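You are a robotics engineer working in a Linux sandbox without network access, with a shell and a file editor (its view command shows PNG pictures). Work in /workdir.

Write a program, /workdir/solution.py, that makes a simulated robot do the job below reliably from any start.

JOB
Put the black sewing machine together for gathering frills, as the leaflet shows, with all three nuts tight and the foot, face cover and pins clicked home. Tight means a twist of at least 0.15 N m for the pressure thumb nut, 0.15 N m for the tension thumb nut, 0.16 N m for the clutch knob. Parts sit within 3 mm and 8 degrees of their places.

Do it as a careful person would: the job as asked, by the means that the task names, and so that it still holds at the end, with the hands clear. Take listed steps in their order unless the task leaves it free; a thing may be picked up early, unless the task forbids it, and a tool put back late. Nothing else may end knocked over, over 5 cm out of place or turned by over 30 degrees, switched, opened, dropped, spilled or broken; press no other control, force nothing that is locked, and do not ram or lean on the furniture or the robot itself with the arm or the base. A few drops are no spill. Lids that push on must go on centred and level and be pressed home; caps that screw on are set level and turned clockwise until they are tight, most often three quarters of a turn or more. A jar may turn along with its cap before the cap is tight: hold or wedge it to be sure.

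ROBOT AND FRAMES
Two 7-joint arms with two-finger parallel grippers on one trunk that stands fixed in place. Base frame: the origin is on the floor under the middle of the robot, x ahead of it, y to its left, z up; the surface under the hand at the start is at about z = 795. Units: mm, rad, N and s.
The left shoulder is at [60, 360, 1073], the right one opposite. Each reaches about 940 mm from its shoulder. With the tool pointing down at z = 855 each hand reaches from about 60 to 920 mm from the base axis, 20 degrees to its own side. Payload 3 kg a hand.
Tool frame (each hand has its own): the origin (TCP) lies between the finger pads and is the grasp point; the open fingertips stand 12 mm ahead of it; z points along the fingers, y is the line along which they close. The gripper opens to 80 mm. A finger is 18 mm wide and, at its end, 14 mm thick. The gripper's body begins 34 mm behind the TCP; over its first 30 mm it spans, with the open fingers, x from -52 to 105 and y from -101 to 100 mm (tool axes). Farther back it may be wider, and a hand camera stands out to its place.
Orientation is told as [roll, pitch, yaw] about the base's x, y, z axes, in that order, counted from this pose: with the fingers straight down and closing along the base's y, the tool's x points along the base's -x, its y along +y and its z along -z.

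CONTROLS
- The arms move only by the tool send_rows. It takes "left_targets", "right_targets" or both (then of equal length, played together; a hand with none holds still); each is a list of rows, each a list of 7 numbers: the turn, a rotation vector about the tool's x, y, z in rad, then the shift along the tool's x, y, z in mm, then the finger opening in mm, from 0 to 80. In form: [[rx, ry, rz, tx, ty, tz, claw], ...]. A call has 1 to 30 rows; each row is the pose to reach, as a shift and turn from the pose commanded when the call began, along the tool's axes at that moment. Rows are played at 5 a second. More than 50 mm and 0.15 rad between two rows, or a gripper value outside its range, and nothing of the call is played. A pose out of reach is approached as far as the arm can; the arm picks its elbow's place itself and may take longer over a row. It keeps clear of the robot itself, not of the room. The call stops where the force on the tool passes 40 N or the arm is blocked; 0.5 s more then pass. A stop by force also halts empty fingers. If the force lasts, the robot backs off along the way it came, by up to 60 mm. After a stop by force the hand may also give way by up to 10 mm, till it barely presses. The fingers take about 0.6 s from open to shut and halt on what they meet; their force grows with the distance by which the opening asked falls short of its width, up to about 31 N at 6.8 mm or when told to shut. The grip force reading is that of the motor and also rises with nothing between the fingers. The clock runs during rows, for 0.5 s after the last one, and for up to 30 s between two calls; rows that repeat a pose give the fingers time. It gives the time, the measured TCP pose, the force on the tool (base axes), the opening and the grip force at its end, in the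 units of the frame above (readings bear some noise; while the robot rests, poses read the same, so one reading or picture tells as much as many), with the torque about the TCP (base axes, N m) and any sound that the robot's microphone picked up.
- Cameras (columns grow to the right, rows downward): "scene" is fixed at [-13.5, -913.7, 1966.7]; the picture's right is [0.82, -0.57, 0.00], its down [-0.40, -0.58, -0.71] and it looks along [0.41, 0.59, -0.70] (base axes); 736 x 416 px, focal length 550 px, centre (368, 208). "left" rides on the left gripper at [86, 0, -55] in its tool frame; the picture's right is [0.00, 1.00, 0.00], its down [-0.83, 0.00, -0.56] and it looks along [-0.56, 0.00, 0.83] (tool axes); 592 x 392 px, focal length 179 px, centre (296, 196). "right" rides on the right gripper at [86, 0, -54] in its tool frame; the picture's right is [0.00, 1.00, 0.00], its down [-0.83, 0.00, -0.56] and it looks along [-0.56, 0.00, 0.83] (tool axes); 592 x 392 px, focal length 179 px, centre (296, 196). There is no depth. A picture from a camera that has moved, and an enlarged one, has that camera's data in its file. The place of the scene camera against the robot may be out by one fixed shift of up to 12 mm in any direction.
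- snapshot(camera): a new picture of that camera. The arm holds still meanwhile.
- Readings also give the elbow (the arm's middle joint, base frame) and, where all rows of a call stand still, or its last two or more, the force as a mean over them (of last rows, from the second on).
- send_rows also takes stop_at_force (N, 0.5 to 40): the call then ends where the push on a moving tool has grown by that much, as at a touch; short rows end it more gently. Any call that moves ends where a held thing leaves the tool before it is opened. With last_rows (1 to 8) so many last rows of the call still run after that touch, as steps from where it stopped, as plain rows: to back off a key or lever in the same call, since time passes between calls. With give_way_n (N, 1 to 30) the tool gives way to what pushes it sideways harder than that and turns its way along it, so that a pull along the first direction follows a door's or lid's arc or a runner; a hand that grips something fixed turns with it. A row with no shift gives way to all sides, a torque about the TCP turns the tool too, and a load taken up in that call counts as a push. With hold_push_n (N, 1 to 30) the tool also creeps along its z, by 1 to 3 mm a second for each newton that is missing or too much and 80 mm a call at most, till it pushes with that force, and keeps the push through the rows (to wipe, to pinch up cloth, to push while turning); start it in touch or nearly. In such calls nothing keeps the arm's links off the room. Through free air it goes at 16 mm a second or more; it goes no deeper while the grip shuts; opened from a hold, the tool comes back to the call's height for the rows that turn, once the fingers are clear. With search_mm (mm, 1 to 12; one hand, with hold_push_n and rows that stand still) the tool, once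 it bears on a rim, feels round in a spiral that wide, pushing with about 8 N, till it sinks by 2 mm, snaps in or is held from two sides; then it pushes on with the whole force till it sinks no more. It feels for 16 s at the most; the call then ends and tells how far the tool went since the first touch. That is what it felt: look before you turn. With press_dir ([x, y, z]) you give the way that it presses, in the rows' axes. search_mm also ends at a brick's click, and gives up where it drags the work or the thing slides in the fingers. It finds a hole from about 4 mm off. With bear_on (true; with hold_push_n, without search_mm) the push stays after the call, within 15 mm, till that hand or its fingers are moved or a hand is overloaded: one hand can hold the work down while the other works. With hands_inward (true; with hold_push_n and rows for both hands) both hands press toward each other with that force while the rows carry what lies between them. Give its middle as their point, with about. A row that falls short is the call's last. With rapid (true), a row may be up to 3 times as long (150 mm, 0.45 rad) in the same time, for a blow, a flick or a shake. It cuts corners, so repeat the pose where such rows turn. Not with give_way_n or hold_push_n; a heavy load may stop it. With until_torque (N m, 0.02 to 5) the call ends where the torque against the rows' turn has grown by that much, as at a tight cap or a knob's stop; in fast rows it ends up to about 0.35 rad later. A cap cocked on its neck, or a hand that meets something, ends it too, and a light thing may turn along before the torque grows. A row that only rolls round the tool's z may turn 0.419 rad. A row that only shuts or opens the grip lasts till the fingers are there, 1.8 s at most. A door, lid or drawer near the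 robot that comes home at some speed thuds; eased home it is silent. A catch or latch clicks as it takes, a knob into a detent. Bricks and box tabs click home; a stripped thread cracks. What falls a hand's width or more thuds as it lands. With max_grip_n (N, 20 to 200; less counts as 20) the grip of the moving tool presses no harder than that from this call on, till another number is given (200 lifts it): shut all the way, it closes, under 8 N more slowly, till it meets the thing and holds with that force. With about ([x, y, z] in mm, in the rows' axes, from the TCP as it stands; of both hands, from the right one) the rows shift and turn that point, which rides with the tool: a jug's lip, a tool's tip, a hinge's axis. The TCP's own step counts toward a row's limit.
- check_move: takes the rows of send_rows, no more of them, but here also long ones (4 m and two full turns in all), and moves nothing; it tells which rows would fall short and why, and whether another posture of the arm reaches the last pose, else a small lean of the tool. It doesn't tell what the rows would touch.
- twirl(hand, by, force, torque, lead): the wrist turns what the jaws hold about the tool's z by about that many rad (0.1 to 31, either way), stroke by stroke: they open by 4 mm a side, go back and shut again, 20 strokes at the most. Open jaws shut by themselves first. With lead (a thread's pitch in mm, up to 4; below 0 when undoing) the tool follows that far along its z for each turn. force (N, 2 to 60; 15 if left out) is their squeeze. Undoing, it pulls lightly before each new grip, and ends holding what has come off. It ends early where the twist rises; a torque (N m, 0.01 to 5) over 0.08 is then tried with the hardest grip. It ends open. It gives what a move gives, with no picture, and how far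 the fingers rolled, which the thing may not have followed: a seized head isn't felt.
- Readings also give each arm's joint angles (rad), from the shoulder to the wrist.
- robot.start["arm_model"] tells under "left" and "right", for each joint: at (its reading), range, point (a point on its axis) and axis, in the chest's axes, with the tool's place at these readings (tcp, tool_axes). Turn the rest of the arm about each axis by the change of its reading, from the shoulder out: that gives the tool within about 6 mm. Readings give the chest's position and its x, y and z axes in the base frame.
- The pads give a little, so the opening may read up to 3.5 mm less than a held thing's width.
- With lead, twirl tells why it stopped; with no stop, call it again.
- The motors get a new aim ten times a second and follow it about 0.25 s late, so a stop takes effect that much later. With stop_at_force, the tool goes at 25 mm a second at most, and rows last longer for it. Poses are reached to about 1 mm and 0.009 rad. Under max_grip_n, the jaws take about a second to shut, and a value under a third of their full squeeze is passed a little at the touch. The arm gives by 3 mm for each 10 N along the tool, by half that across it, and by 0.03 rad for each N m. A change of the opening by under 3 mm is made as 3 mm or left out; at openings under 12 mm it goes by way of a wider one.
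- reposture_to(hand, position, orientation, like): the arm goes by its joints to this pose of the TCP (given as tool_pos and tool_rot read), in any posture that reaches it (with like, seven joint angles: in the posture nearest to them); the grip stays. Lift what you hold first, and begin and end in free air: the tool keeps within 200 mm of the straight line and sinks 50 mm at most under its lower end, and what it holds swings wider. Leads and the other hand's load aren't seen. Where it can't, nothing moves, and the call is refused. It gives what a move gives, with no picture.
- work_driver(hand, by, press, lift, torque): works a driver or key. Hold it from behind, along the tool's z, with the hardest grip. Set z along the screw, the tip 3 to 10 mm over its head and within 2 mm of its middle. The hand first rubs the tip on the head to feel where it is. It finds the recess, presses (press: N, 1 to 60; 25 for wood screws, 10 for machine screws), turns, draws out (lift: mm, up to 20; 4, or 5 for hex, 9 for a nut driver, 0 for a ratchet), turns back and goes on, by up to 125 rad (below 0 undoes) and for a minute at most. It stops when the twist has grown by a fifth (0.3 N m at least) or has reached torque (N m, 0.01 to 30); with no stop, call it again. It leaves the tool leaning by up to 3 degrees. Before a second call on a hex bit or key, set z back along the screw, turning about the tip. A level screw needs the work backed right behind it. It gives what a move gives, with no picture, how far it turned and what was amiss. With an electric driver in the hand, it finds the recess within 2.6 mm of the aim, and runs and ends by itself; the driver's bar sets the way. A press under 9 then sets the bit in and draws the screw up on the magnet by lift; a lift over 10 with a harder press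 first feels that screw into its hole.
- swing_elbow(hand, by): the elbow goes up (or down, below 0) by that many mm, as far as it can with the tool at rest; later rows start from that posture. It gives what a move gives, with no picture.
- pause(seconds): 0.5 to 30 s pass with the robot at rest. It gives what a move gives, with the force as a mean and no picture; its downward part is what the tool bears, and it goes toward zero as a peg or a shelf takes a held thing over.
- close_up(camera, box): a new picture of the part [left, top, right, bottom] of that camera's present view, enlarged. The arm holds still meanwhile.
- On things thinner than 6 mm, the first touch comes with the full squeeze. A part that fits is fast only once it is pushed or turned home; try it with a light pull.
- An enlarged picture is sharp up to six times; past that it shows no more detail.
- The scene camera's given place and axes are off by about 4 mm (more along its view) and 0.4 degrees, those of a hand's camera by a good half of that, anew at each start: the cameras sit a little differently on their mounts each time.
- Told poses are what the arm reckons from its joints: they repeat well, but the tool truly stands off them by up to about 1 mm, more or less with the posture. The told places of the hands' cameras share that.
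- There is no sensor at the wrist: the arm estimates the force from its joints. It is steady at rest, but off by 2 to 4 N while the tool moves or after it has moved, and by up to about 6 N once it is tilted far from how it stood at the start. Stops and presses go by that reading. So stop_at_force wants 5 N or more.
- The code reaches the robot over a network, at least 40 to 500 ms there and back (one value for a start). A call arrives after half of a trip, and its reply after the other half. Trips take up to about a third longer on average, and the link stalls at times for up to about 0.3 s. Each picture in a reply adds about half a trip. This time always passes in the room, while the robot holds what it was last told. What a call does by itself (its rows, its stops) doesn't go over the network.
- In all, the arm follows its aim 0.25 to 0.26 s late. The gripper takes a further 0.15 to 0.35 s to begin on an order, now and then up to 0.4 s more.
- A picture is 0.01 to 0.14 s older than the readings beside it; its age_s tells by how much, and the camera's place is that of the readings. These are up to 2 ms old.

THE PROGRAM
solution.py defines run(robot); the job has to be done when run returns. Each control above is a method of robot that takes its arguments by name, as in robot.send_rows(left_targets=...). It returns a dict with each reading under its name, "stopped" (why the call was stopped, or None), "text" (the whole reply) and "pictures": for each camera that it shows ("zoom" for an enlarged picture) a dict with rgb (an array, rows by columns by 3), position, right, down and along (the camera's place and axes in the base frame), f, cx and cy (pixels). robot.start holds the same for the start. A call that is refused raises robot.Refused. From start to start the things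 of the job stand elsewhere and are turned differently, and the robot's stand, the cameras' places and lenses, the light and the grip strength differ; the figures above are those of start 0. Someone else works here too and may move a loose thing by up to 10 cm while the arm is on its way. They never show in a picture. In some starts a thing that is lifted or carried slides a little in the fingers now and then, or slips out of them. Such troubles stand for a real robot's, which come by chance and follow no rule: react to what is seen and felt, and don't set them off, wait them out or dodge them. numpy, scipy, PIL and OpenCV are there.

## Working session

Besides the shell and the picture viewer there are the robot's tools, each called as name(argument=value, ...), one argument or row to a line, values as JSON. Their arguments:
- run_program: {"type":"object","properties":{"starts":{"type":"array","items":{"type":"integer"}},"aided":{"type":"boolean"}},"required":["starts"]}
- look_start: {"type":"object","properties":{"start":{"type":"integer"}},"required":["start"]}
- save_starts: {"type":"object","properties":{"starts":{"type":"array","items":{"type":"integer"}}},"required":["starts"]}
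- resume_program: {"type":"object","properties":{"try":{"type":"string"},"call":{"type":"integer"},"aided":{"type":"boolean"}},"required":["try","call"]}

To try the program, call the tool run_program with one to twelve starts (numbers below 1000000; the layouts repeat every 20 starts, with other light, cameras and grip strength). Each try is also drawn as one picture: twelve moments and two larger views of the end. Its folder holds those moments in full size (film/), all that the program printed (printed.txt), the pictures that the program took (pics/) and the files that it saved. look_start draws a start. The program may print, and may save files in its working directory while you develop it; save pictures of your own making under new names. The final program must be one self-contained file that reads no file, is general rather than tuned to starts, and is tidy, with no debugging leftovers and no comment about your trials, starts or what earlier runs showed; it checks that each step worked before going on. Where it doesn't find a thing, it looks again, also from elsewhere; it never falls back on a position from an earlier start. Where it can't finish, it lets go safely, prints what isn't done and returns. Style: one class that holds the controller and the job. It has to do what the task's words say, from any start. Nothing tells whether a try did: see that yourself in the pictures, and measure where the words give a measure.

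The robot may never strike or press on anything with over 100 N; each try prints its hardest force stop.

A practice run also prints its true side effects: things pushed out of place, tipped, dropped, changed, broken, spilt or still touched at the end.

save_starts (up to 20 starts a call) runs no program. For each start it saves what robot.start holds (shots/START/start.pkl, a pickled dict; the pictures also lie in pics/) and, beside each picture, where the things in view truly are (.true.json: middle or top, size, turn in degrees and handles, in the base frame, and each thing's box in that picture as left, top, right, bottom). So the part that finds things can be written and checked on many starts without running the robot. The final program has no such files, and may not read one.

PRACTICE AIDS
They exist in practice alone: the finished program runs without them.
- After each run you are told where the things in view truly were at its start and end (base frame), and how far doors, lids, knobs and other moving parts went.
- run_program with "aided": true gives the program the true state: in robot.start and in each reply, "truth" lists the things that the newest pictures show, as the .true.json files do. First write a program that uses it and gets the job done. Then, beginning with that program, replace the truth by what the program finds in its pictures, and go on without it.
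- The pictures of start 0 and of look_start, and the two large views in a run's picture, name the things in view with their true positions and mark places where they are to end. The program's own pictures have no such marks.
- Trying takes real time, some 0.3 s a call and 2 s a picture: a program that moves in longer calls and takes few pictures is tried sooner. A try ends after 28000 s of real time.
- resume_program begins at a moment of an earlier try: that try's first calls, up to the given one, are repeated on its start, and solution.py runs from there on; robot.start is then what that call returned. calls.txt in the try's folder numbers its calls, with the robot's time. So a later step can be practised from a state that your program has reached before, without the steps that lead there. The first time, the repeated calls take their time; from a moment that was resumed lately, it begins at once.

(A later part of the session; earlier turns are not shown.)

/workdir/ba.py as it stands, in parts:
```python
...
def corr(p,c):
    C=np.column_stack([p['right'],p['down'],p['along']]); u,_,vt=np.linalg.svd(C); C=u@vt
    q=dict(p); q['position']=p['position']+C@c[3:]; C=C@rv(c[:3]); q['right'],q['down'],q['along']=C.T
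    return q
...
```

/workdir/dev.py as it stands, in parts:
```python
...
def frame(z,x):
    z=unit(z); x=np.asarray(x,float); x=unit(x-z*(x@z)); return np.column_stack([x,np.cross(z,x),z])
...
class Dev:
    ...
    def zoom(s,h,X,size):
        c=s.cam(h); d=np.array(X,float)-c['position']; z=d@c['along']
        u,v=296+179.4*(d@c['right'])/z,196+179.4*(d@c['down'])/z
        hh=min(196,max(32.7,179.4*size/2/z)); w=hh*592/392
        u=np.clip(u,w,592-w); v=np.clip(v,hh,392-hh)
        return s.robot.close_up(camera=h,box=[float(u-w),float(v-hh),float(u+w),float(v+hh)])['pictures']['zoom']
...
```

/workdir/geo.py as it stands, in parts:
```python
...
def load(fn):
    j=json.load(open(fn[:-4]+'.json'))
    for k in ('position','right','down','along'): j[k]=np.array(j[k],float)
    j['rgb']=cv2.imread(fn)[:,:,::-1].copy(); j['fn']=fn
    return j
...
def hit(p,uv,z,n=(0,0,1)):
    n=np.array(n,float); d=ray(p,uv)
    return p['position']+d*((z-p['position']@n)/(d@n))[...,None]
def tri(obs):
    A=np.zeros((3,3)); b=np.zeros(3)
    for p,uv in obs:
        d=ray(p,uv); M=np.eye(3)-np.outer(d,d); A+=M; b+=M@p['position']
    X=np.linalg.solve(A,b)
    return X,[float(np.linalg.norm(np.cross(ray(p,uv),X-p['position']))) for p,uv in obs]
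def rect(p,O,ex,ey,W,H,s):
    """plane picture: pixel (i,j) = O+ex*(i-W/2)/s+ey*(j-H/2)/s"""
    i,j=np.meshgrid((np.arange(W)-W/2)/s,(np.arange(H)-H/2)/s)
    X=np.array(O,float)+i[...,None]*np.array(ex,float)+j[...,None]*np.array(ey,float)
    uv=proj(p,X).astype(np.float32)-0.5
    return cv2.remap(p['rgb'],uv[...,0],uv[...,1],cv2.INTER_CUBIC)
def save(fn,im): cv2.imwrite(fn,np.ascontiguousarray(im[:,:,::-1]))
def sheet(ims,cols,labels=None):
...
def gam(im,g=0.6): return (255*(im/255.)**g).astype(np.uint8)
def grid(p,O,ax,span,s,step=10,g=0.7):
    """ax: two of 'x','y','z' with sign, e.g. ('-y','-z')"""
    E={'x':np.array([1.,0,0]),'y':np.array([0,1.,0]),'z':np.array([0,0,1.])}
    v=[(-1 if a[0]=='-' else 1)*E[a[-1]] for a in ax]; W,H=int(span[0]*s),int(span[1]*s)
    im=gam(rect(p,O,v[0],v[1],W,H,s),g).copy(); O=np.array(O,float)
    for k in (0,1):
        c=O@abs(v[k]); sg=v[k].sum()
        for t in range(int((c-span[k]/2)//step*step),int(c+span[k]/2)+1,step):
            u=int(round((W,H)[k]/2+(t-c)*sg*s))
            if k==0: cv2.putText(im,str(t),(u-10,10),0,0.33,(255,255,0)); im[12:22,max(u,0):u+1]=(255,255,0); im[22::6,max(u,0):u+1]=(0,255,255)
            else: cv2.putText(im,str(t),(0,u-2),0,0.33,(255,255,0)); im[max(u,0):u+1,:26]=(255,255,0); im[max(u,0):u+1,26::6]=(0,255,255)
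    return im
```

View /workdir/v/s0.png

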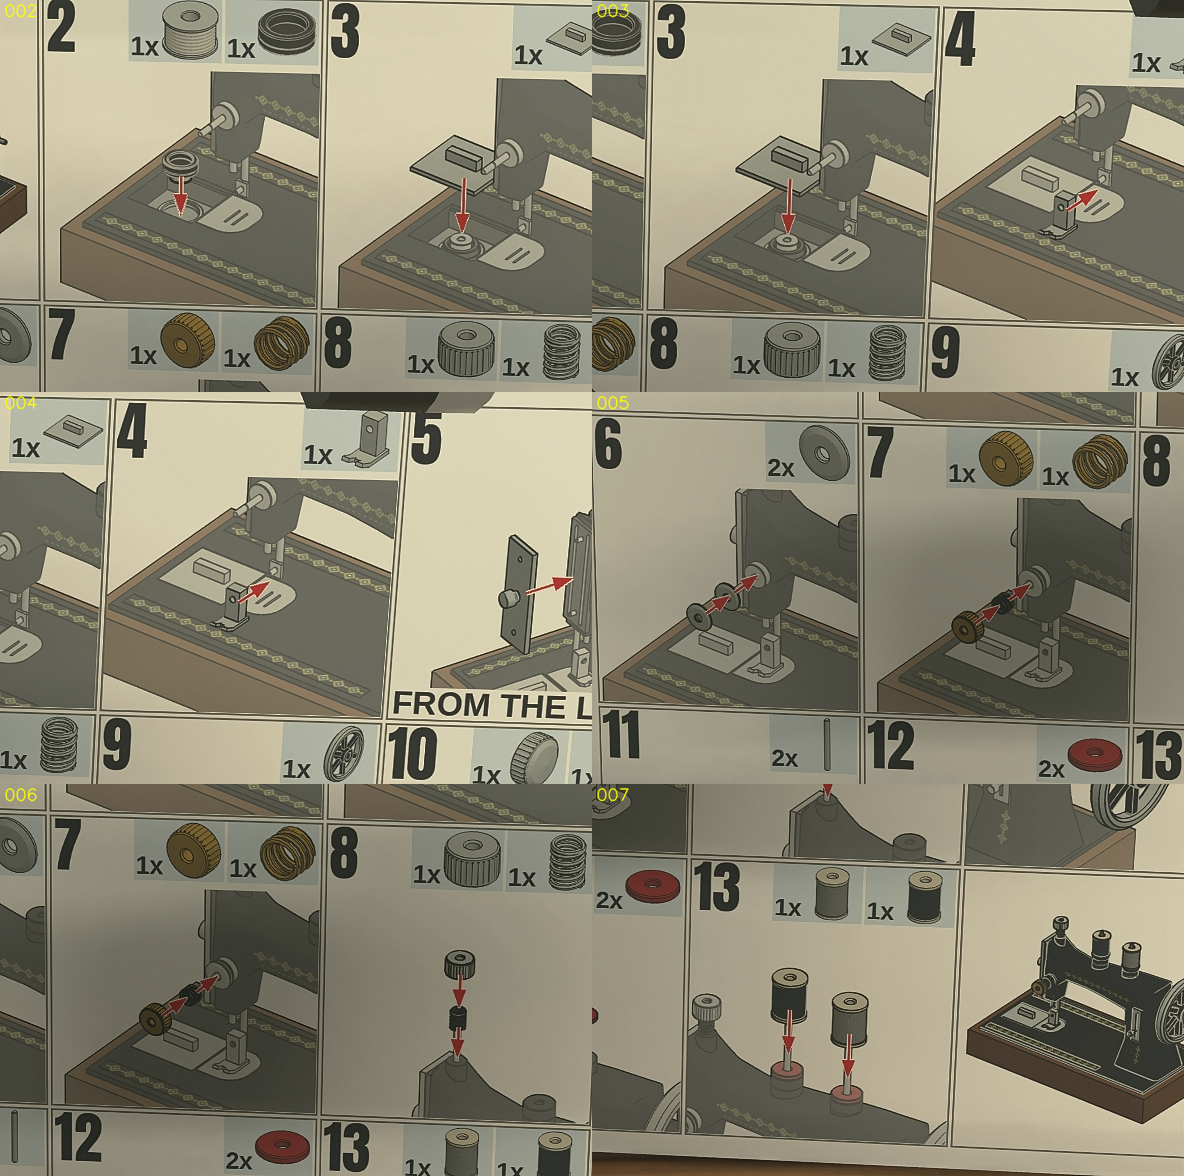

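View /workdir/v/s1.png

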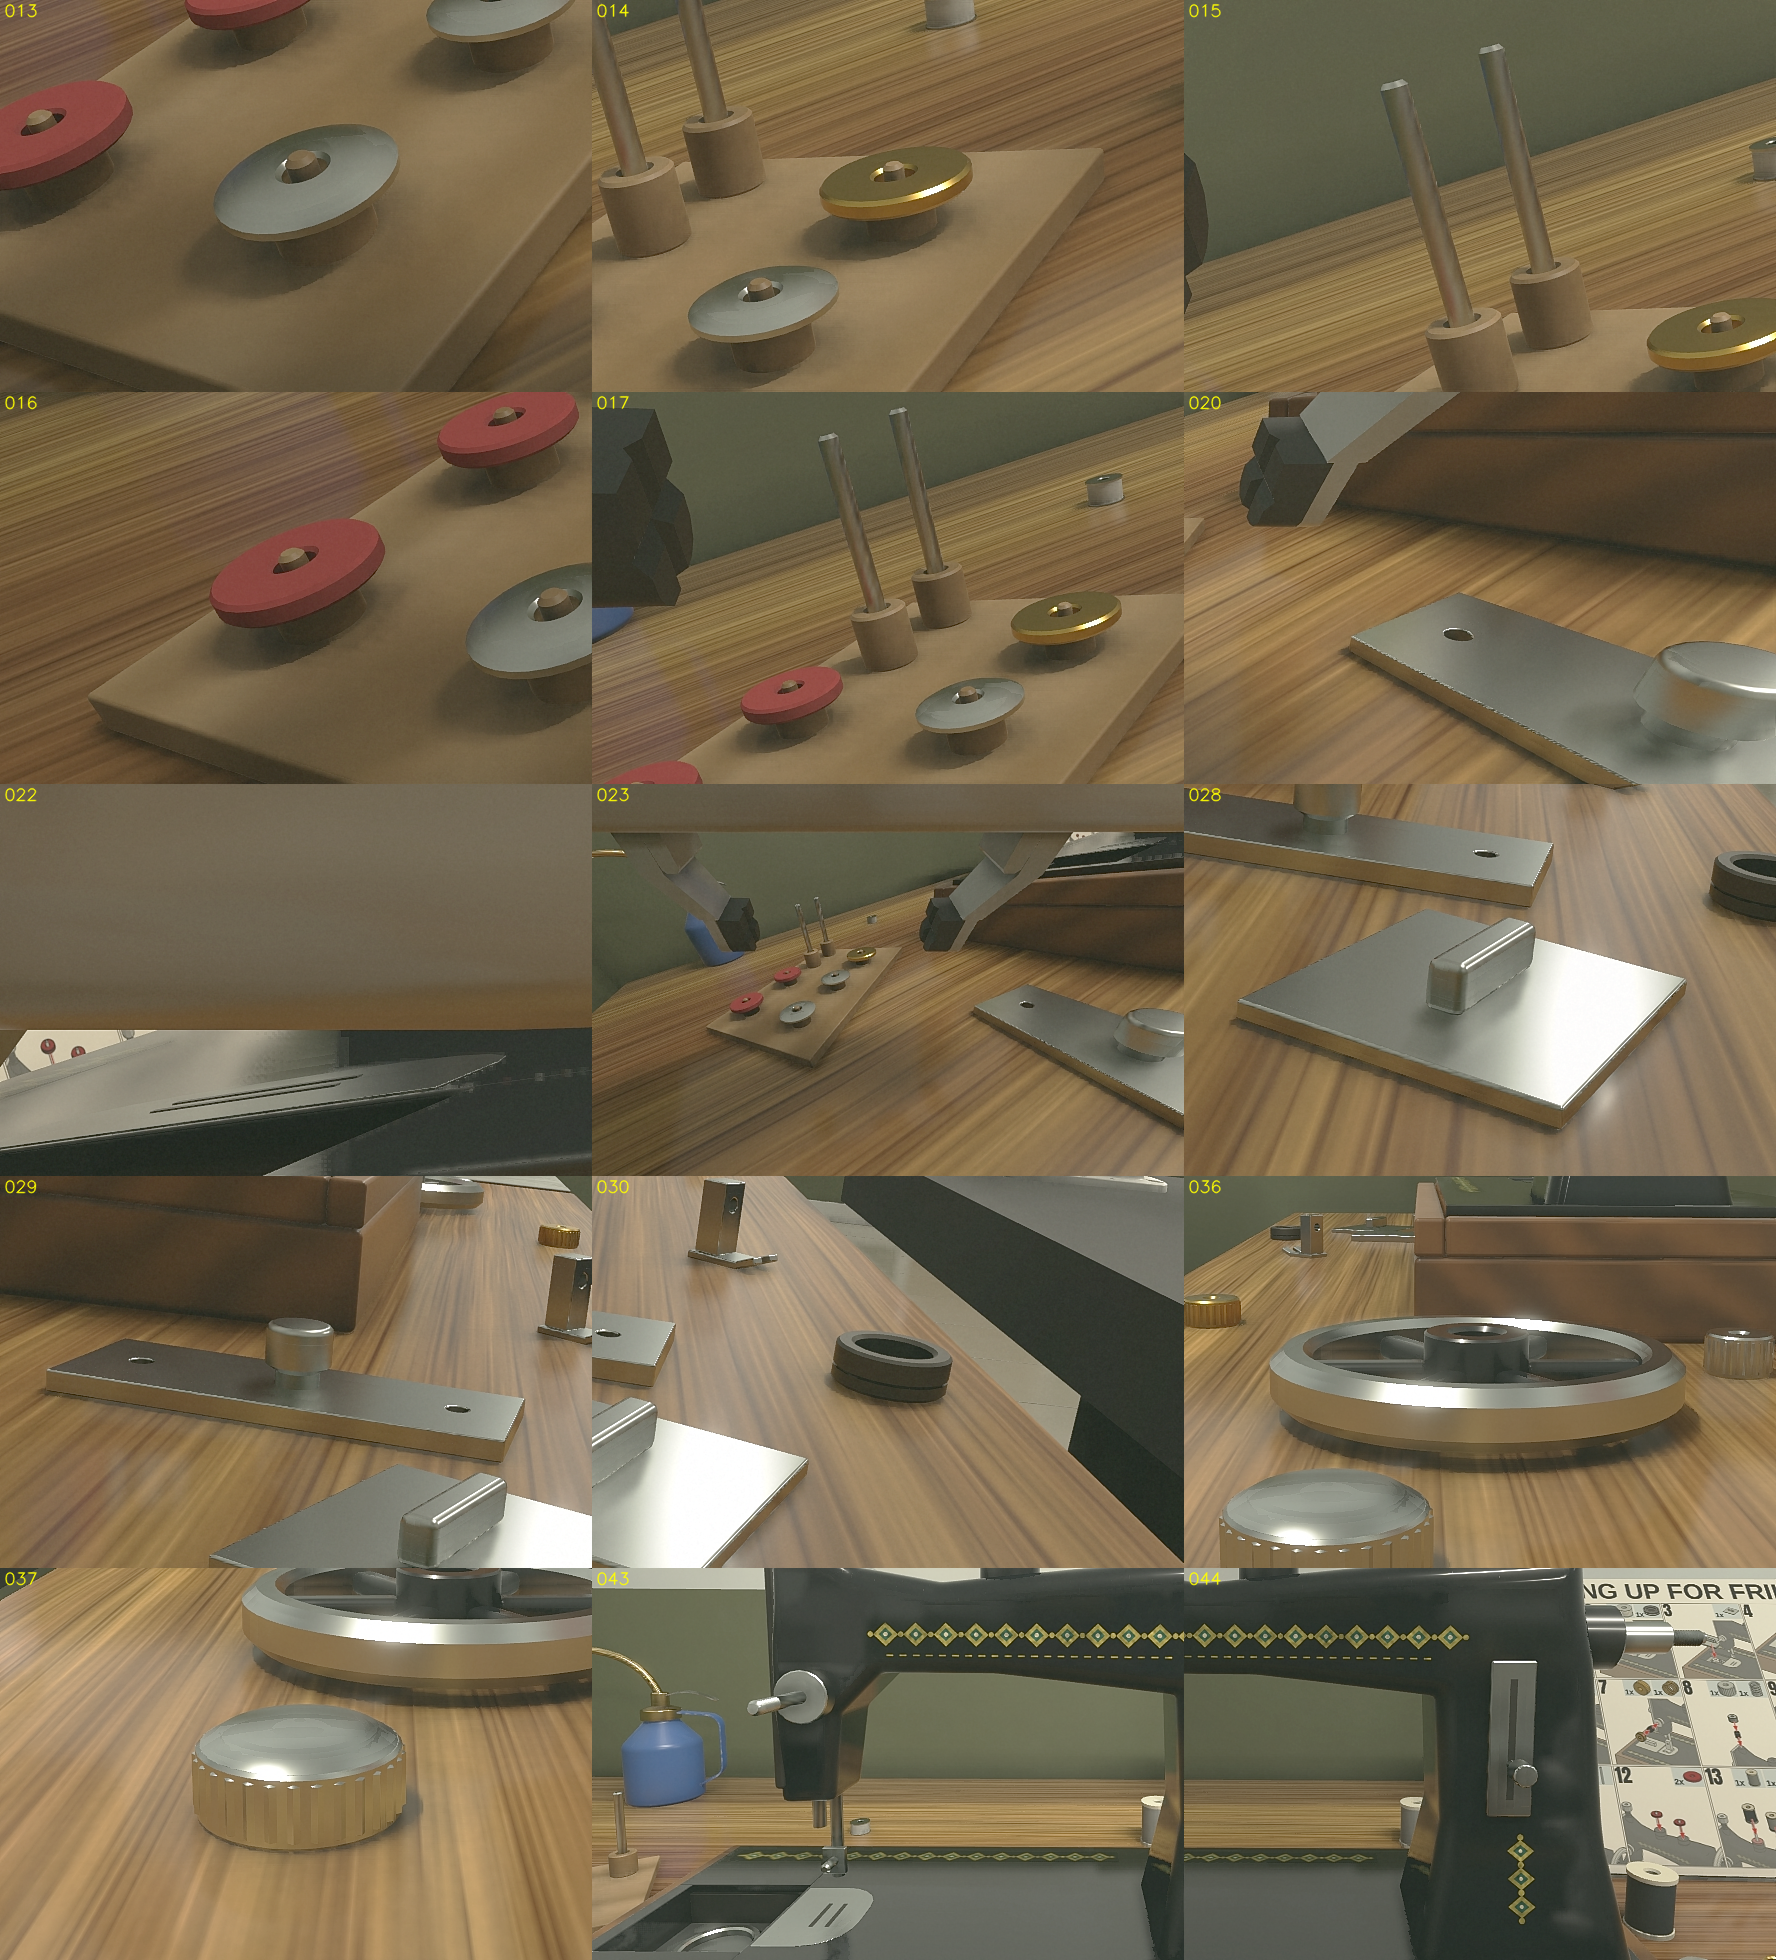

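```bash
cd /workdir; python3 -c "
from geo import *
from ba import corr
cl=np.array([-0.001,0,0,1.453,-0.844,1.075]); cr=np.array([0.002,-0.003,-0.004,-0.807,0.234,0.805])
Q={int(f[-12:-9]):corr(load(f),cl if int(f[-12:-9])<33 else cr) for f in glob.glob('runs/006_start0/pics/*zoom.png')}
P=pickle.load(open('P0.pkl','rb'))
pickle.dump(Q,open('Q0.pkl','wb'))
def F(k,u,v,ox=0,oy=0): return (Q[k],(592-(u-ox),392-(v-oy)))
def T(*o):
    X,e=tri(o); return X.round(1),np.round(e,1)
print('pin1',T(F(15,1394,83,1184,0),(P[4],(238,358)),(P[6],(826-592,300))))
print('pin2',T(F(15,1491,47,1184,0),(P[4],(167,388)),(P[6],(754-592,351))))
print('hold1',T(F(15,1461,318,1184,0),(P[4],(246,263))))
print('hold2',T(F(15,1544,268,1184,0),(P[4],(188,296))))
print('tray corner',T(F(14,1103,150,592,0),(P[4],(32,161)),(P[6],(622-592,154))))
for uv in [(32,161),(198,322),(530,170)]: print(hit(P[4],uv,746).round(1))
for uv in [(147,182),(255,117),(381,43),(331,222),(450,164)]: print(hit(P[4],uv,761).round(1))
print('foot top',[hit(P[16],uv,772).round(1) for uv in [(832-592,970-784),(893-592,1028-784),(861-592,1088-784),(792-592,1028-784)]])
print('foot top',[hit(P[14],uv,772).round(1) for uv in [(325,1035-784),(363,1049-784),(321,1082-784),(285,1065-784)]])
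print('hole',T((P[14],(304,1013-784)),F(36,1316,1223,1184,1176),F(30,734,1206,592,1176)))
def side(p,X,span,s):
    d=np.array(X)-p['position']; d[2]=0; d/=np.linalg.norm(d); ex=np.array([d[1],-d[0],0]); W,H=int(span[0]*s),int(span[1]*s)
    im=gam(rect(p,X,ex,[0,0,-1],W,H,s),0.7).copy()
    for t in range(-100,101,5):
        u=int(W/2+t*s)
        if 0<=u<W: im[::5,u]=(0,255,255); cv2.putText(im,str(t),(u-6,10),0,0.3,(255,255,0))
    for z in range(735,830,5):
        v=int(H/2-(z-X[2])*s)
        if 0<=v<H: im[v,::5]=(0,255,255); cv2.putText(im,str(z-740),(0,v),0,0.3,(255,255,0))
    return im
ims=[side(Q[29],[443,362,752],(60,45),8),side(Q[36],[459,-256,755],(120,60),4),side(Q[37],[418,-386,752],(60,45),8),side(Q[30],[351,225,757],(60,45),8),
grid(P[16],[351,225,743],('y','x'),(60,50),8,5),grid(P[21],[321,368,751],('y','x'),(60,50),8,5),grid(P[8],[397,456,754],('y','x'),(60,50),8,5),grid(P[53],[459,-256,767],('y','x'),(60,50),8,5),grid(Q[43],[517,110,890],('-y','-z'),(160,133),3,10)]
save('v/a.png',sheet(ims,3))
"
```

```text
pin1 (array([674.5, 419.4, 816.4]), array([1.1, 1.2, 0.7]))
pin2 (array([693.1, 390.1, 816.4]), array([1.1, 1.4, 0.8]))
hold1 (array([667.5, 420.7, 770.1]), array([1.8, 1.8]))
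hold2 (array([688.4, 391.7, 768.9]), array([0.9, 0.9]))
tray corner (array([628.8, 326.3, 748.3]), array([0.7, 1.2, 0.7]))
[628.7 325.5 746. ]
[730.7 387.7 746. ]
[633.4 544.7 746. ]
[630.  379.2 761. ]
[600.2 425.4 761. ]
[571.4 471.2 761. ]
[650.8 456.5 761. ]
[621.3 503.7 761. ]
foot top [array([349.6, 217.3, 772. ]), array([357.6, 227.2, 772. ]), array([366.3, 221.8, 772. ]), array([357.6, 210.4, 772. ])]
foot top [array([358. , 226.4, 772. ]), array([365.9, 221.9, 772. ]), array([357.6, 210.5, 772. ]), array([350. , 216.4, 772. ])]
hole (array([356.2, 226.4, 765. ]), array([2.5, 4.1, 1.8]))
```

View /workdir/v/a.png

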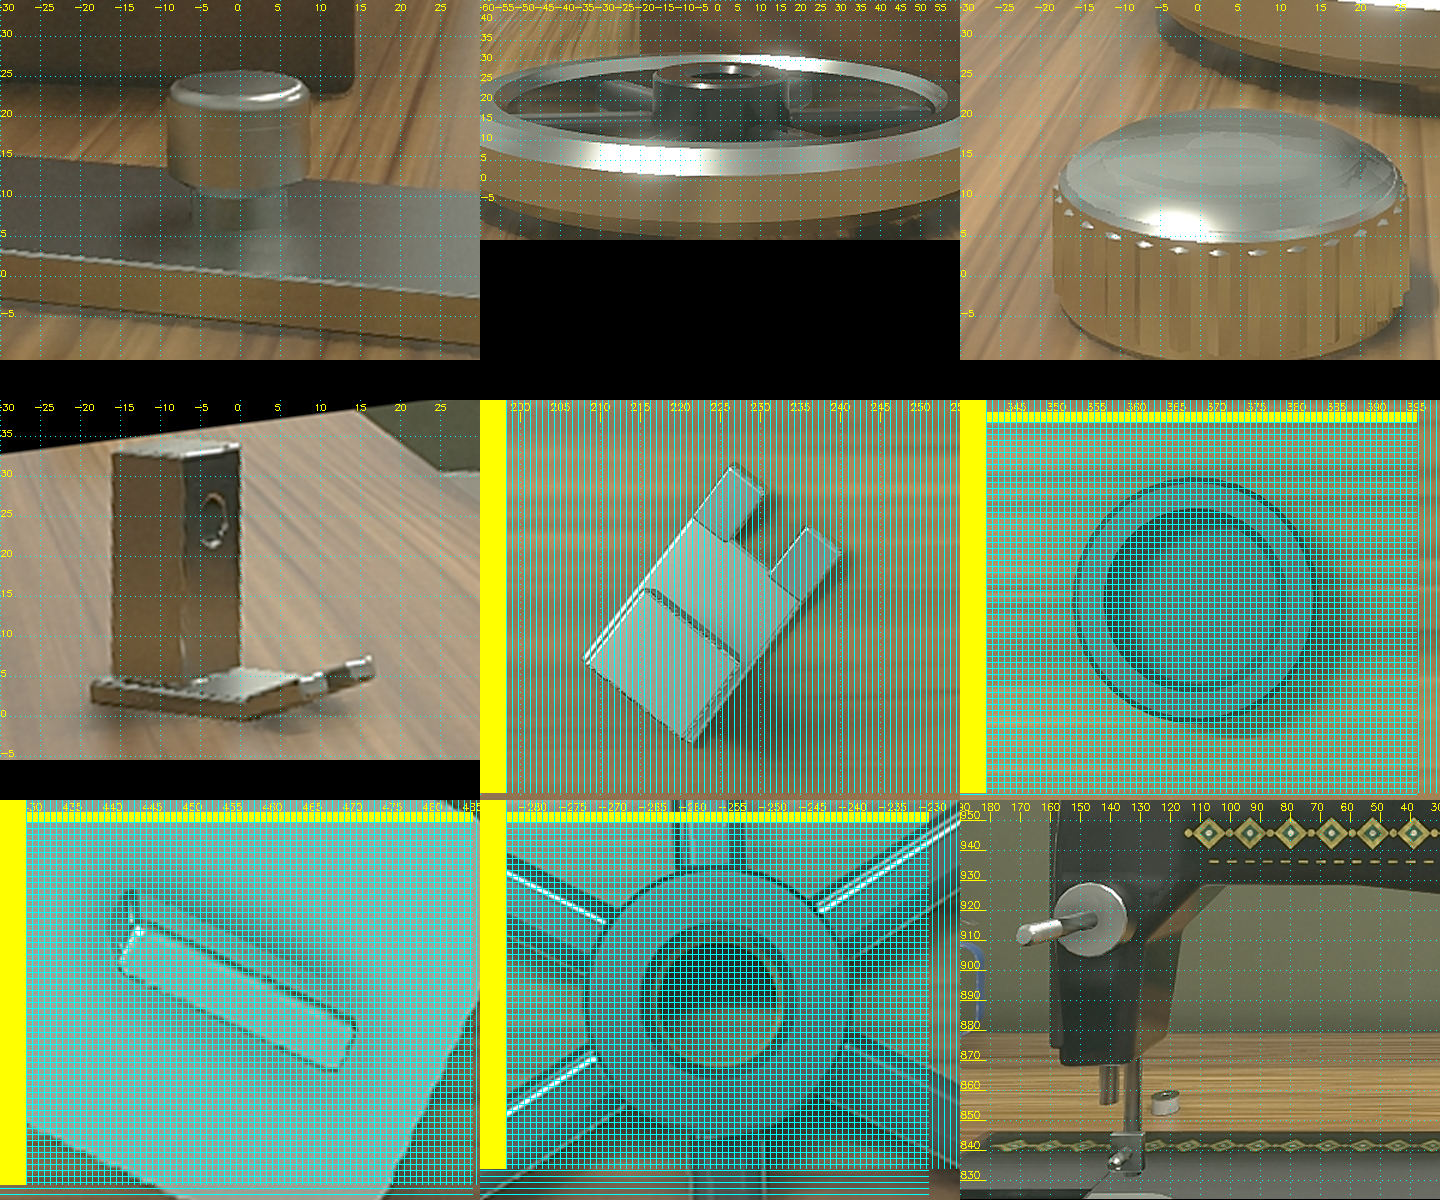

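```bash
cd /workdir; sed -i 's/            if k==0: cv2.putText(im,str(t),(u-10,10)/            if not 0<=u<(W,H)[k]: continue\n            if k==0: cv2.putText(im,str(t),(u-10,10)/' geo.py
python3 -c "
from geo import *
r=load('runs/002_start0/pics/002_right.png'); s=load('shots/0/pics/000_scene.png'); r0=load('shots/0/pics/000_right.png')
# leaflet corners from the 6x mosaic (turned by 180 degrees)
f=lambda u,v:(395-u/6,255-v/6)
for uv in [(92,827),(1207,884)]: print(hit(r,f(*uv),740).round())
print(tri([(r,f(55,17)),(s,(472,167)),(r0,(246,267))]),tri([(r,f(1313,48)),(s,(594,272)),(r0,(98,262))]))
print(hit(r0,(424,222),740),hit(s,(355,120),740), tri([(r0,(487,250)),(load('shots/0/pics/000_left.png'),(343,265))]))
for uv in [(300,236),(480,236)]: print(hit(r0,uv,740))
"
mkdir -p src; cat > src/a_head.py <<'EOF'
"""Sets up the black sewing machine for gathering frills, in the order of the leaflet.

Units are mm, rad and N. A pose is a 4 x 4 matrix. The machine's frame has its origin in the
middle of the bed's top, x to the back, y toward the needle end and z up.
"""
import cv2
import numpy as np
from scipy import ndimage
from scipy.optimize import least_squares, linear_sum_assignment
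from scipy.spatial.transform import Rotation

X, Y, Z = np.eye(3)
HANDS = ("left", "right")
DOWN = np.diag([-1.0, 1.0, -1.0, 1.0])


def unit(v):
    v = np.asarray(v, float)
    return v / np.linalg.norm(v, axis=-1, keepdims=True)


def shift(x=0.0, y=0.0, z=0.0):
    pose = np.eye(4)
    pose[:3, 3] = x, y, z
    return pose


def turn(axis, degrees):
    return twist([*(unit(axis) * np.radians(degrees)), 0, 0, 0])


def twist(six):
    """The pose with this rotation vector and shift."""
    pose = shift(*six[3:6])
    pose[:3, :3] = Rotation.from_rotvec(np.array(six[:3], float)).as_matrix()
    return pose


def untwist(pose):
    return np.r_[Rotation.from_matrix(pose[:3, :3]).as_rotvec(), pose[:3, 3]]


def inv(pose):
    return np.linalg.inv(pose)


def apply(pose, points):
    return np.asarray(points, float) @ pose[:3, :3].T + pose[:3, 3]


def box(x, y, z, frame=np.eye(4)):
    """An obstacle with these spans in the given frame, as its pose and half sizes."""
    spans = np.array([x, y, z], float)
    return frame @ shift(*spans.mean(1)), np.ptp(spans, axis=1) / 2
EOF
```

```text
[ 715. -135.  740.]
[ 694. -561.  740.]
(array([ 863.08562823, -143.95614697, 1007.30659097]), [1.4888686742767585, 2.0061925122373845, 0.6159833409396224]) (array([ 842.91968518, -565.19002575, 1004.85222008]), [1.6354249774521246, 0.8516424097710011, 1.0679942540475642])
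[931.34124    557.28931936 740.        ] [931.96468508 533.52401785 740.        ] (array([885.09155855, 639.59238341, 925.29661484]), [1.7472772696330912, 1.747277269633126])
[1018.61569526   19.20026758  740.        ]
[1017.8512082   850.79245154  740.        ]
```

```bash
cd /workdir; cat > src/b_const.py <<'EOF'


# The hand as balls (x, y, z, radius) in the tool's frame; FINGER's y counts from the pad's face.
HAND = np.array([(0, y, z, 19) for y in np.linspace(-83, 83, 9) for z in (-52, -70, -86)]
                + [(-40, y, z, 14) for y in (-7, 7) for z in (-54, -70)]
                + [(90, -8, -66, 22), (90, 8, -66, 22), (55, 0, -85, 13), (0, -92, -105, 17),
                   (0, -65, -120, 13), (0, 70, -130, 25), (0, 0, -135, 46), (0, 0, -170, 46)], float)
FINGER = np.array([(x, 7.3, z, 7.3) for x in (-3, 3) for z in (4.7, -2)]
                  + [(0, 14, -14, 9), (0, 18, -27, 10)], float)

# Obstacles in the machine's frame, as spans of x, y and z.
TABLE = -60.3
MACHINE = [((-102, 102), (-193, 193), (TABLE, -5)), ((-90, 90), (-181, 181), (-5, 0)),
           ((-23, 23), (50, 98), (68, 197)), ((-10, 15), (70, 84), (10, 70)),
           ((-66, -23), (58, 86), (104, 132)), ((-13, 13), (61, 87), (190, 240)),
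           ((-33, 33), (-165, 60), (122, 183)), ((-16, 16), (-100, 0), (183, 196)),
           ((-40, 40), (-180, -85), (0, 130)), ((-57, -30), (-140, -115), (60, 140)),
           ((-17, 17), (-233, -160), (130, 164))]
ROOM = [((-262, 470), (-2000, 662), (-200, TABLE)), ((462, 700), (-2000, 2000), (-800, 2000)),
        ((-2000, 700), (660, 900), (-800, 2000)), ((335, 440), (410, 585), (TABLE, 170))]
# The robot's own platform, mast and head, in the base frame.
STAND = [((-210, 180), (-470, 470), (600, 740)), ((-195, -120), (-38, 38), (740, 1600)),
         ((-215, -15), (-90, 90), (1430, 1650))]
EOF
cat > src/c_motion.py <<'EOF'


class Trouble(Exception):
    """Something did not go as it should."""


class SewingMachineJob:
    """The controller of both arms, their eyes, and the job."""

    def __init__(self, robot):
        self.robot = robot
        self.now = robot.start
        self.random = np.random.default_rng(0)
        self.arms = {hand: self.read_arm(hand) for hand in HANDS}
        self.claw = {hand: 80.0 for hand in HANDS}
        self.load = {hand: np.zeros((0, 4)) for hand in HANDS}
        self.mount = {hand: np.eye(4) for hand in HANDS}
        self.machine = None
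        self.fixed = [box(*spans) for spans in STAND]
        self.things = {}
        self.heard = ""

    # ---------------------------------------------------------------- kinematics

    def read_arm(self, hand):
        """The arm's joints, and balls that cover its links, in the posture of the start."""
        model, chest = self.now["arm_model"][hand], np.array(self.now["chest position"])
        point, axis = model["point"] + chest, unit(model["axis"])
        tool = shift(*(model["tcp"] + chest))
        tool[:3, :3] = Rotation.from_matrix(np.array(model["tool_axes"]).T).as_matrix()
        shoulder, upper, elbow, wrist = point[0], point[2], point[3], point[4]
        forearm = axis[4] * np.sign(axis[4] @ (wrist - elbow))
        balls = [(0, shoulder - Z * d, 70) for d in (90, 170, 250)]
        balls += [(2, shoulder + axis[1] * d, 62) for d in (-60, 60)]
        balls += [(2, shoulder + (upper - shoulder) * k, 60) for k in (0.3, 0.55, 0.8)]
        balls += [(3, elbow + axis[3] * d, 60) for d in (-55, 0, 55)]
        balls += [(4, wrist - forearm * d, 58) for d in (350, 280, 215)]
        balls += [(5, wrist - forearm * d + axis[5] * 70, 36) for d in (160, 110, 60)]
        balls += [(5, wrist + axis[5] * d, 50) for d in (0, 40, 75)]
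        balls += [(6, apply(tool, (0, 0, z)), 47) for z in (-205, -240)]
        cross = np.array([np.cross(np.eye(3), a) for a in axis])
        link, middle, radius = map(np.array, zip(*balls))
        return dict(at=np.array(model["at"]), limits=np.array(model["range"]).T, point=point, axis=axis,
                    cross=cross, tool=tool, link=link, middle=middle, radius=radius)

    def links(self, hand, q):
        """For each of the postures q, how its eight links stand against the start."""
        arm = self.arms[hand]
        angle = (np.atleast_2d(q) - arm["at"])[..., None, None]
        rot = np.eye(3) + np.sin(angle) * arm["cross"] + (1 - np.cos(angle)) * (arm["cross"] @ arm["cross"])
        links = np.tile(np.eye(4), (len(rot), 8, 1, 1))
        links[:, 1:, :3, :3] = rot
        links[:, 1:, :3, 3] = arm["point"] - (rot @ arm["point"][..., None])[..., 0]
        for i in range(2, 8):
            links[:, i] = links[:, i - 1] @ links[:, i]
        return links

    def solve(self, hand, pose, seeds, rounds=40):
        """Postures near the seeds that put the tool at the pose, and which of them truly do."""
        arm, q = self.arms[hand], np.array(seeds, float, ndmin=2)
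        low, high = arm["limits"]
        for k in range(rounds):
            links = self.links(hand, q)
            tool = links[:, 7] @ arm["tool"]
            axis = (links[:, :7, :3, :3] @ arm["axis"][..., None])[..., 0]
            point = (links[:, :7, :3, :3] @ arm["point"][..., None])[..., 0] + links[:, :7, :3, 3]
            miss = np.c_[(pose[:3, 3] - tool[:, :3, 3]) / 300,
                         Rotation.from_matrix(pose[:3, :3] @ tool[:, :3, :3].mT).as_rotvec()]
            jacobian = np.concatenate([np.cross(axis, tool[:, None, :3, 3] - point) / 300, axis], 2).mT
            inverse = jacobian.mT @ np.linalg.inv(jacobian @ jacobian.mT + 1e-3 * np.eye(6))
            step = (inverse @ miss[..., None])[..., 0]
            if k < rounds - 4:
                inward = 0.5 * (np.maximum(0, low + 0.45 - q) - np.maximum(0, q - high + 0.45))
                step += inward - (inverse @ jacobian @ inward[..., None])[..., 0]
            q = np.clip(q + step / np.maximum(1, np.abs(step).max(1, keepdims=True) / 0.5), low, high)
        return q, np.abs(miss).max(1) < 0.004

    def joints(self, hand):
        return np.array(self.now[hand + "_joint angles"])

    def tool(self, hand):
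        pose = shift(*self.now[hand + "_tool_pos"])
        pose[:3, :3] = Rotation.from_euler("xyz", self.now[hand + "_tool_rot"]).as_matrix()
        return pose @ DOWN

    # ---------------------------------------------------------------- keeping clear

    def obstacles(self, skip=()):
        return self.fixed + [b for name, thing in self.things.items() if name not in skip for b in thing["boxes"]]

    @staticmethod
    def box_gap(middles, radii, boxes):
        """The least gap between balls (posture, ball, 3) and boxes, for each posture."""
        gap = np.full(len(middles), np.inf)
        for pose, half in boxes:
            out = np.abs((middles - pose[:3, 3]) @ pose[:3, :3]) - half
            apart = np.sqrt((np.maximum(out, 0) ** 2).sum(2)) + np.minimum(out.max(2), 0)
            gap = np.minimum(gap, (apart - radii).min(1))
        return gap

    @staticmethod
    def ball_gap(middles, radii, others, other_radii):
        apart = np.linalg.norm(middles[:, :, None] - others[:, None], axis=3)
        return (apart - radii[:, None] - other_radii).min((1, 2))

    def hand_balls(self, hand, tools, claw=None, fingers=True):
        """Middles (pose, ball, 3) and radii of the hand and its load at these tool poses."""
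        finger = FINGER + (0, (self.claw[hand] if claw is None else claw) / 2, 0, 0)
        balls = np.vstack([HAND, finger, finger * (1, -1, 1, 1), self.load[hand]]) if fingers else HAND
        tools = np.reshape(tools, (-1, 4, 4))
        return balls[:, :3] @ tools[:, :3, :3].mT + tools[:, None, :3, 3], balls[:, 3]

    def arm_balls(self, hand, q):
        arm, links = self.arms[hand], self.links(hand, q)
        moved = links[:, arm["link"]]
        middles = (moved[..., :3, :3] @ arm["middle"][..., None])[..., 0] + moved[..., :3, 3]
        return middles, arm["radius"], links[:, 7] @ arm["tool"]

    def gap(self, hand, q, with_hand=True):
        """How far the arm is from the room, the other arm and itself, for each posture."""
        link = self.arms[hand]["link"]
        arm, radii, tools = self.arm_balls(hand, q)
        body, body_radii = self.hand_balls(hand, tools, fingers=with_hand)
        other = HANDS[hand == "left"]
        far, far_radii, far_tool = self.arm_balls(other, self.joints(other))
        far_body, far_body_radii = self.hand_balls(other, far_tool)
        far, far_radii = np.hstack([far, far_body[:, ::3]]), np.r_[far_radii, far_body_radii[::3] + 15]
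        outer = np.hstack([arm[:, link >= 5], body]), np.r_[radii[link >= 5], body_radii]
        fore = (link == 4) | (link == 5) & (radii < 40)
        gaps = [self.box_gap(arm[:, link > 2], radii[link > 2], self.obstacles()),
                self.ball_gap(*outer, arm[:, link <= 2], radii[link <= 2]),
                self.ball_gap(body[:, :len(HAND) - 2], body_radii[:len(HAND) - 2], arm[:, fore], radii[fore]),
                self.ball_gap(np.hstack([arm, body[:, ::3]]), np.r_[radii, body_radii[::3]], far, far_radii) - 25,
                self.box_gap(body, body_radii, self.obstacles() if with_hand else self.fixed[:len(STAND)])]
        return np.min(gaps, axis=0)

    def hand_gap(self, hand, poses, claw=None, skip=()):
        return self.box_gap(*self.hand_balls(hand, poses, claw), self.obstacles(skip))

    # ---------------------------------------------------------------- planning

    def posture(self, hand, poses):
        """The best posture at the first pose from which the arm can run through the others, and its cost."""
        low, high = self.arms[hand]["limits"]
        start = self.joints(hand)
        usual = np.array([0, 0, 0, 2.1, 0, 1.0, -0.8])
        seeds = usual + self.random.uniform(-1, 1, (48, 7)) * (1.8, 1.2, 1.8, 0.7, 2.4, 1.2, 2.6)
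        first, good = self.solve(hand, poses[0], np.vstack([start, seeds]))
        first = q = first[good]
        gap, room = np.full(len(q), np.inf), np.full(len(q), np.inf)
        for pose in [poses[0]] + [p for a, b in zip(poses, poses[1:]) for p in self.between(a, b, 60, 0.5)]:
            if len(q):
                q, good = self.solve(hand, pose, q, 7)
                gap = np.minimum(gap, np.where(good, self.gap(hand, q, with_hand=False), -np.inf))
                room = np.minimum(room, np.minimum(q - low, high - q).min(1))
        cost = (0.25 * np.linalg.norm((first - start) * (1, 1, 1, 1, 0.7, 0.7, 0.4), axis=1)
                + 0.3 * np.linalg.norm((first - usual) * (0.6, 1, 0.6, 0, 0.6, 0, 0.2), axis=1)
                + np.maximum(0, 60 - gap) / 15 + 8 * np.maximum(0, 0.35 - room))
        cost[(gap < 12) | (room < 0.06)] = np.inf
        return (first[cost.argmin()], cost.min()) if np.isfinite(cost).any() else (None, np.inf)

    @staticmethod
    def between(a, b, step, angle):
        """Poses on the straight way from a to b, b included."""
        way = untwist(inv(a) @ b)
        count = int(max(1, np.ceil(np.linalg.norm(way[3:]) / step), np.ceil(np.linalg.norm(way[:3]) / angle)))
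        return [a @ twist(way * k / count) for k in range(1, count + 1)]

    def route(self, hand, goal):
        """Postures that lead to the goal with straight runs of the joints clear of everything."""
        start = self.joints(hand)
        ends = self.gap(hand, [start, goal])

        def free(a, b):
            q = np.linspace(a, b, int(np.abs(b - a).max() / 0.04) + 2)
            need = [end - 3 + 60 * np.abs(q - at).max(1) for end, at in zip(ends, (start, goal))]
            need = np.minimum(30, np.min(need, axis=0))
            return all((self.gap(hand, q[k::4]) >= need[k::4]).all() for k in (2, 0, 1, 3) if len(q) > k)

        def raised(q):
            tool = self.links(hand, q)[0, 7] @ self.arms[hand]["tool"]
            lifted, good = self.solve(hand, shift(z=max(0, 1130 - tool[2, 3])) @ tool, q, 15)
            return lifted[0] if good[0] else q

        def shortest(path):
            if len(path) < 3:
                return path
            far = next(k for k in range(len(path) - 1, 0, -1) if k == 1 or free(path[0], path[k]))
            return path[:1] + shortest(path[far:])

        if free(start, goal):
            return [start, goal]
        trees = [[[start]], [[goal]]]
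        low, high = self.arms[hand]["limits"] + np.array([[0.1], [-0.1]])
        aims = [raised(start), raised(goal), raised((start + goal) / 2)]
        for k in range(500):
            spread = min(1.2, 0.2 + k / 100)
            aim = aims[k % 3] if k < 6 else np.clip(aims[k % 3] + self.random.normal(0, spread, 7), low, high)
            if self.gap(hand, aim)[0] < 30:
                continue
            joined = []
            for tree in trees:
                near = sorted(tree, key=lambda path: np.linalg.norm(path[-1] - aim))[:2]
                path = next((path for path in near if free(path[-1], aim)), None)
                if path:
                    tree.append(path + [aim])
                    joined.append(tree[-1])
            if len(joined) == 2:
                return shortest(joined[0] + joined[1][-2::-1])
        raise Trouble(f"no free way for the {hand} arm")

    # ---------------------------------------------------------------- moving

    def call(self, control, **arguments):
        self.now = getattr(self.robot, control)(**arguments)
        self.heard += self.now["text"]
        return self.now

    def travel(self, hand, goal):
        """Takes the arm to the posture through free air, in runs that are too short to stray."""
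        path = self.route(hand, goal)
        for a, b in zip(path, path[1:]):
            for q in np.linspace(a, b, int(np.abs((b - a) * (1, 1, 1, 1, 0.7, 0.7, 0.3)).max() / 0.8) + 2)[1:]:
                pose = self.links(hand, q)[0, 7] @ self.arms[hand]["tool"] @ DOWN
                angles = Rotation.from_matrix(pose[:3, :3]).as_euler("xyz")
                self.call("reposture_to", hand=hand, position=pose[:3, 3].tolist(),
                          orientation=angles.tolist(), like=q.tolist())
                if self.now["stopped"]:
                    raise Trouble(f"the {hand} arm was stopped on its way")

    def move(self, hand, pose, step=30, hold=0, **options):
        """Moves the tool straight to the pose; tells whether it got there without a stop."""
        here = self.tool(hand)
        rows = [[*untwist(inv(here) @ p), self.claw[hand]] for p in self.between(here, pose, step, 0.12)]
        rows = np.array(rows + rows[-1:] * hold)
        self.call("send_rows", **{hand + "_targets": rows[:30].tolist()}, **options)
        if len(rows) > 30 and not self.now["stopped"]:
            return self.move(hand, pose, step, hold, **options)
        return not self.now["stopped"]

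    def grip(self, hand, claw, **options):
        self.claw[hand] = float(claw)
        self.call("send_rows", **{hand + "_targets": [[0, 0, 0, 0, 0, 0, self.claw[hand]]] * 2}, **options)
        return self.now[hand + "_opening"]
EOF
cat > build.sh <<'EOF'
cat src/[a-z]_*.py > job.py
EOF
sh build.sh
cat > feas.py <<'EOF'
from job import *
import pickle,time
np.set_printoptions(precision=2,suppress=True,linewidth=170)
M=pickle.load(open('M.pkl','rb')); M[9]=(440,-29,0)
class Fake: pass
def mk(s):
    r=Fake(); r.start=pickle.load(open(f'shots/{s}/start.pkl','rb')); J=SewingMachineJob(r)
    J.machine=shift(M[s][0],M[s][1],800.3); J.fixed+=[box(*b,J.machine) for b in MACHINE+ROOM]
    J.fixed.append(box((0,6),(-213,213),(0,305),J.machine@shift(130,-420,TABLE)@turn(Y,29)))
    return J
def park(J,h):
    for o in HANDS:
        J.now[o+'_joint angles']=[0.0,-0.9,0,2.2,0,1.8,0]
if __name__=='__main__':
    J=mk(0); 
    print('self gap at sim limit',J.gap('right',[-0.468,-1.145,1.625,2.564,2.859,0.628,0.766]), 'leant',J.gap('left',[-1.695, 1.047, 1.206, 2.498, -1.967, 0.646, 0.487]))
    print(J.links('left',[0.0,-0.9,0,2.2,0,1.8,0])[0,7]@J.arms['left']['tool'])
    W={}
    W['case']=('left',shift(0,138,-5)@turn(Z,-135)@turn(Y,20)@DOWN,Z*110)
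    W['case2']=('left',shift(0,138,-5)@turn(Z,45)@turn(Y,20)@DOWN,Z*110)
    W['case3']=('left',shift(0,138,-5)@turn(Z,-135)@turn(Y,-20)@DOWN,Z*110)
    W['bobbin']=('left',shift(0,138,-3)@turn(Z,-90)@turn(Y,-20)@DOWN,Z*110)
    W['foot']=('left',shift(-18,77,24)@turn(Y,-60)@DOWN,-X*60)
    W['footR']=('right',shift(-18,77,24)@turn(Y,-60)@DOWN,-X*60)
    W['face']=('left',shift(0,112,133)@turn(Z,90)@turn(Y,90)@DOWN,Y*70)
    for h in HANDS:
      for roll in (0,90,-90):
        W[f'tension{h[0]}{roll}']=(h,shift(-40,72,118)@turn(Z,180)@turn(Y,90)@DOWN@turn(Z,roll),-X*60)
    W['wheel']=('right',shift(0,-215,147)@turn(Z,-90)@turn(Y,90)@DOWN,-Y*90)
    for h in HANDS:
        W['press'+h[0]]=(h,shift(0,74,220)@DOWN,Z*80)
        W['pin'+h[0]]=(h,shift(0,-83,230)@turn(Z,-90 if h=='left' else 90)@DOWN,Z*110)
    for k,(h,p,d) in W.items():
        out=[]
        for s in range(20):
            J=mk(s); park(J,h); J.claw[h]=30
            P=J.machine@p
            q,c=J.posture(h,[shift(*d)@P,P]); out.append(c)
            if s==0: q0=q; g=J.box_gap(*J.hand_balls(h,P,fingers=False),J.obstacles())
        print(k,g,q0,np.round(out,1))
EOF
time python3 feas.py
```

```text
self gap at sim limit [-26.06] leant [-28.19]
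[[  -1.     -0.      0.04  308.3 ]
 [  -0.      1.      0.    360.02]
 [  -0.04    0.     -1.   1313.12]
 [   0.      0.      0.      1.  ]]
case [-33.87] None [inf inf inf inf inf inf inf inf inf inf inf inf inf inf inf inf inf inf inf inf]
case2 [-6.82] [-0.15  0.22  0.38  2.24  0.27  0.89  0.82] [1.4 1.5 1.6 1.6 1.5 1.5 1.4 1.5 2.1 1.4 1.4 1.7 1.4 1.5 1.4 1.4 1.5 1.6 1.5 1.5]
case3 [9.18] [-0.11  0.22  0.34  2.24  0.28  0.9  -2.33] [1.5 1.6 1.6 1.6 1.6 1.5 1.5 1.5 2.  1.4 1.6 1.9 1.4 1.6 1.4 1.6 1.5 1.7 1.6 1.5]
bobbin [7.89] [-0.67  0.19  0.91  2.43  0.38  0.54 -1.66] [0.7 0.8 0.7 0.6 0.6 0.6 0.6 0.6 1.  0.6 1.  0.9 0.6 0.8 0.7 1.  0.6 0.7 0.6 0.6]
foot [-3.84] [ 0.85  0.27 -0.2   2.64 -2.39  0.83 -3.28] [1.2 2.4 3.2 1.4 1.3 1.4 1.3 2.7 inf 1.4 2.1 inf 1.4 2.3 1.3 2.1 1.5 inf 1.3 1.4]
footR [-3.84] None [inf inf 3.4 1.4 1.3 1.4 4.4 1.3 inf 2.9 inf 2.5 2.9 inf inf inf 1.3 1.4 1.3 1.3]
face [47.] [-0.23  0.45  0.01  2.25  1.37  1.66  0.44] [0.7 0.7 0.7 0.8 0.8 0.8 0.7 0.8 0.8 0.7 0.7 0.8 0.7 0.7 0.7 0.7 0.8 0.8 0.8 0.8]
tensionl0 [7.] [ 0.64  0.16  0.23  2.84 -2.27  1.5  -0.14] [2.2 6.1 3.5 1.  1.  1.  1.3 1.  inf 1.2 3.2 inf 1.1 5.3 1.9 3.2 1.1 2.9 1.  1.1]
tensionl90 [7.] [ 0.79  0.15  0.08  2.84 -2.26  1.48 -1.7 ] [2.2 inf 3.7 1.  1.  1.  1.4 1.  inf 1.2 3.3 inf 1.1 inf 1.9 3.2 1.2 3.  1.  1.2]
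tensionl-90 [7.] [-0.97 -0.5   1.96  2.79 -2.09  1.1   1.68] [2.1 inf inf 1.  1.  1.  1.4 1.  inf 1.3 3.3 inf 1.2 inf 2.  3.2 1.1 3.3 1.  1.1]
tensionr0 [7.] [ 1.08  0.57  0.14  2.09 -1.93  1.46 -0.48] [1.  2.  2.3 1.  1.  1.  1.  0.9 inf 0.9 1.  inf 0.9 1.9 1.  1.  1.  1.2 1.  1. ]
tensionr90 [7.] [ 0.8   0.61  0.44  2.1  -2.04  1.59  1.04] [1.  2.  2.3 1.  1.  1.  1.  1.  inf 1.  1.  inf 1.  2.  1.  1.  1.1 1.2 1.  1.1]
tensionr-90 [7.] [ 0.92  0.59  0.32  2.09 -1.99  1.54 -2.08] [1.  2.  2.3 1.  1.  1.  1.  1.  inf 1.  1.  inf 1.  2.  1.  1.  1.1 1.2 1.  1.1]
wheel [15.] [-0.18  0.4   0.    2.27  1.41  1.65  0.46] [0.7 0.7 0.8 0.8 0.8 0.8 0.7 0.7 0.9 0.6 0.6 0.8 0.6 0.7 0.7 0.7 0.8 0.8 0.8 0.8]
pressl [13.] [-0.01 -0.1   0.42  2.1   0.04  1.13  0.39] [0.4 0.3 0.3 0.6 0.5 0.5 0.4 0.5 0.3 0.4 0.4 0.3 0.4 0.3 0.4 0.4 0.4 0.3 0.5 0.4]
pinl [55.79] [ 0.38  0.15  0.3   1.71 -0.05  1.29 -0.88] [0.4 0.4 0.4 inf 0.8 0.8 0.5 0.9 0.3 0.5 0.4 0.3 0.5 0.4 0.4 0.4 0.6 0.4 0.9 0.6]
pressr [13.] [ 0.74  0.46  0.09  1.35 -0.04  1.33  0.83] [0.7 0.9 2.3 0.6 0.7 0.5 0.6 0.4 inf 0.4 0.6 inf 0.4 0.9 0.5 0.6 0.9 inf 0.7 0.9]
pinr [67.] [ 0.36  0.1   0.28  1.77 -0.03  1.28 -0.92] [0.4 0.4 0.5 0.4 0.4 0.3 0.4 0.3 inf 0.4 0.4 0.8 0.4 0.4 0.4 0.4 0.6 0.7 0.5 0.6]
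real	0m9.796s
user	0m9.726s
sys	0m0.184s
```

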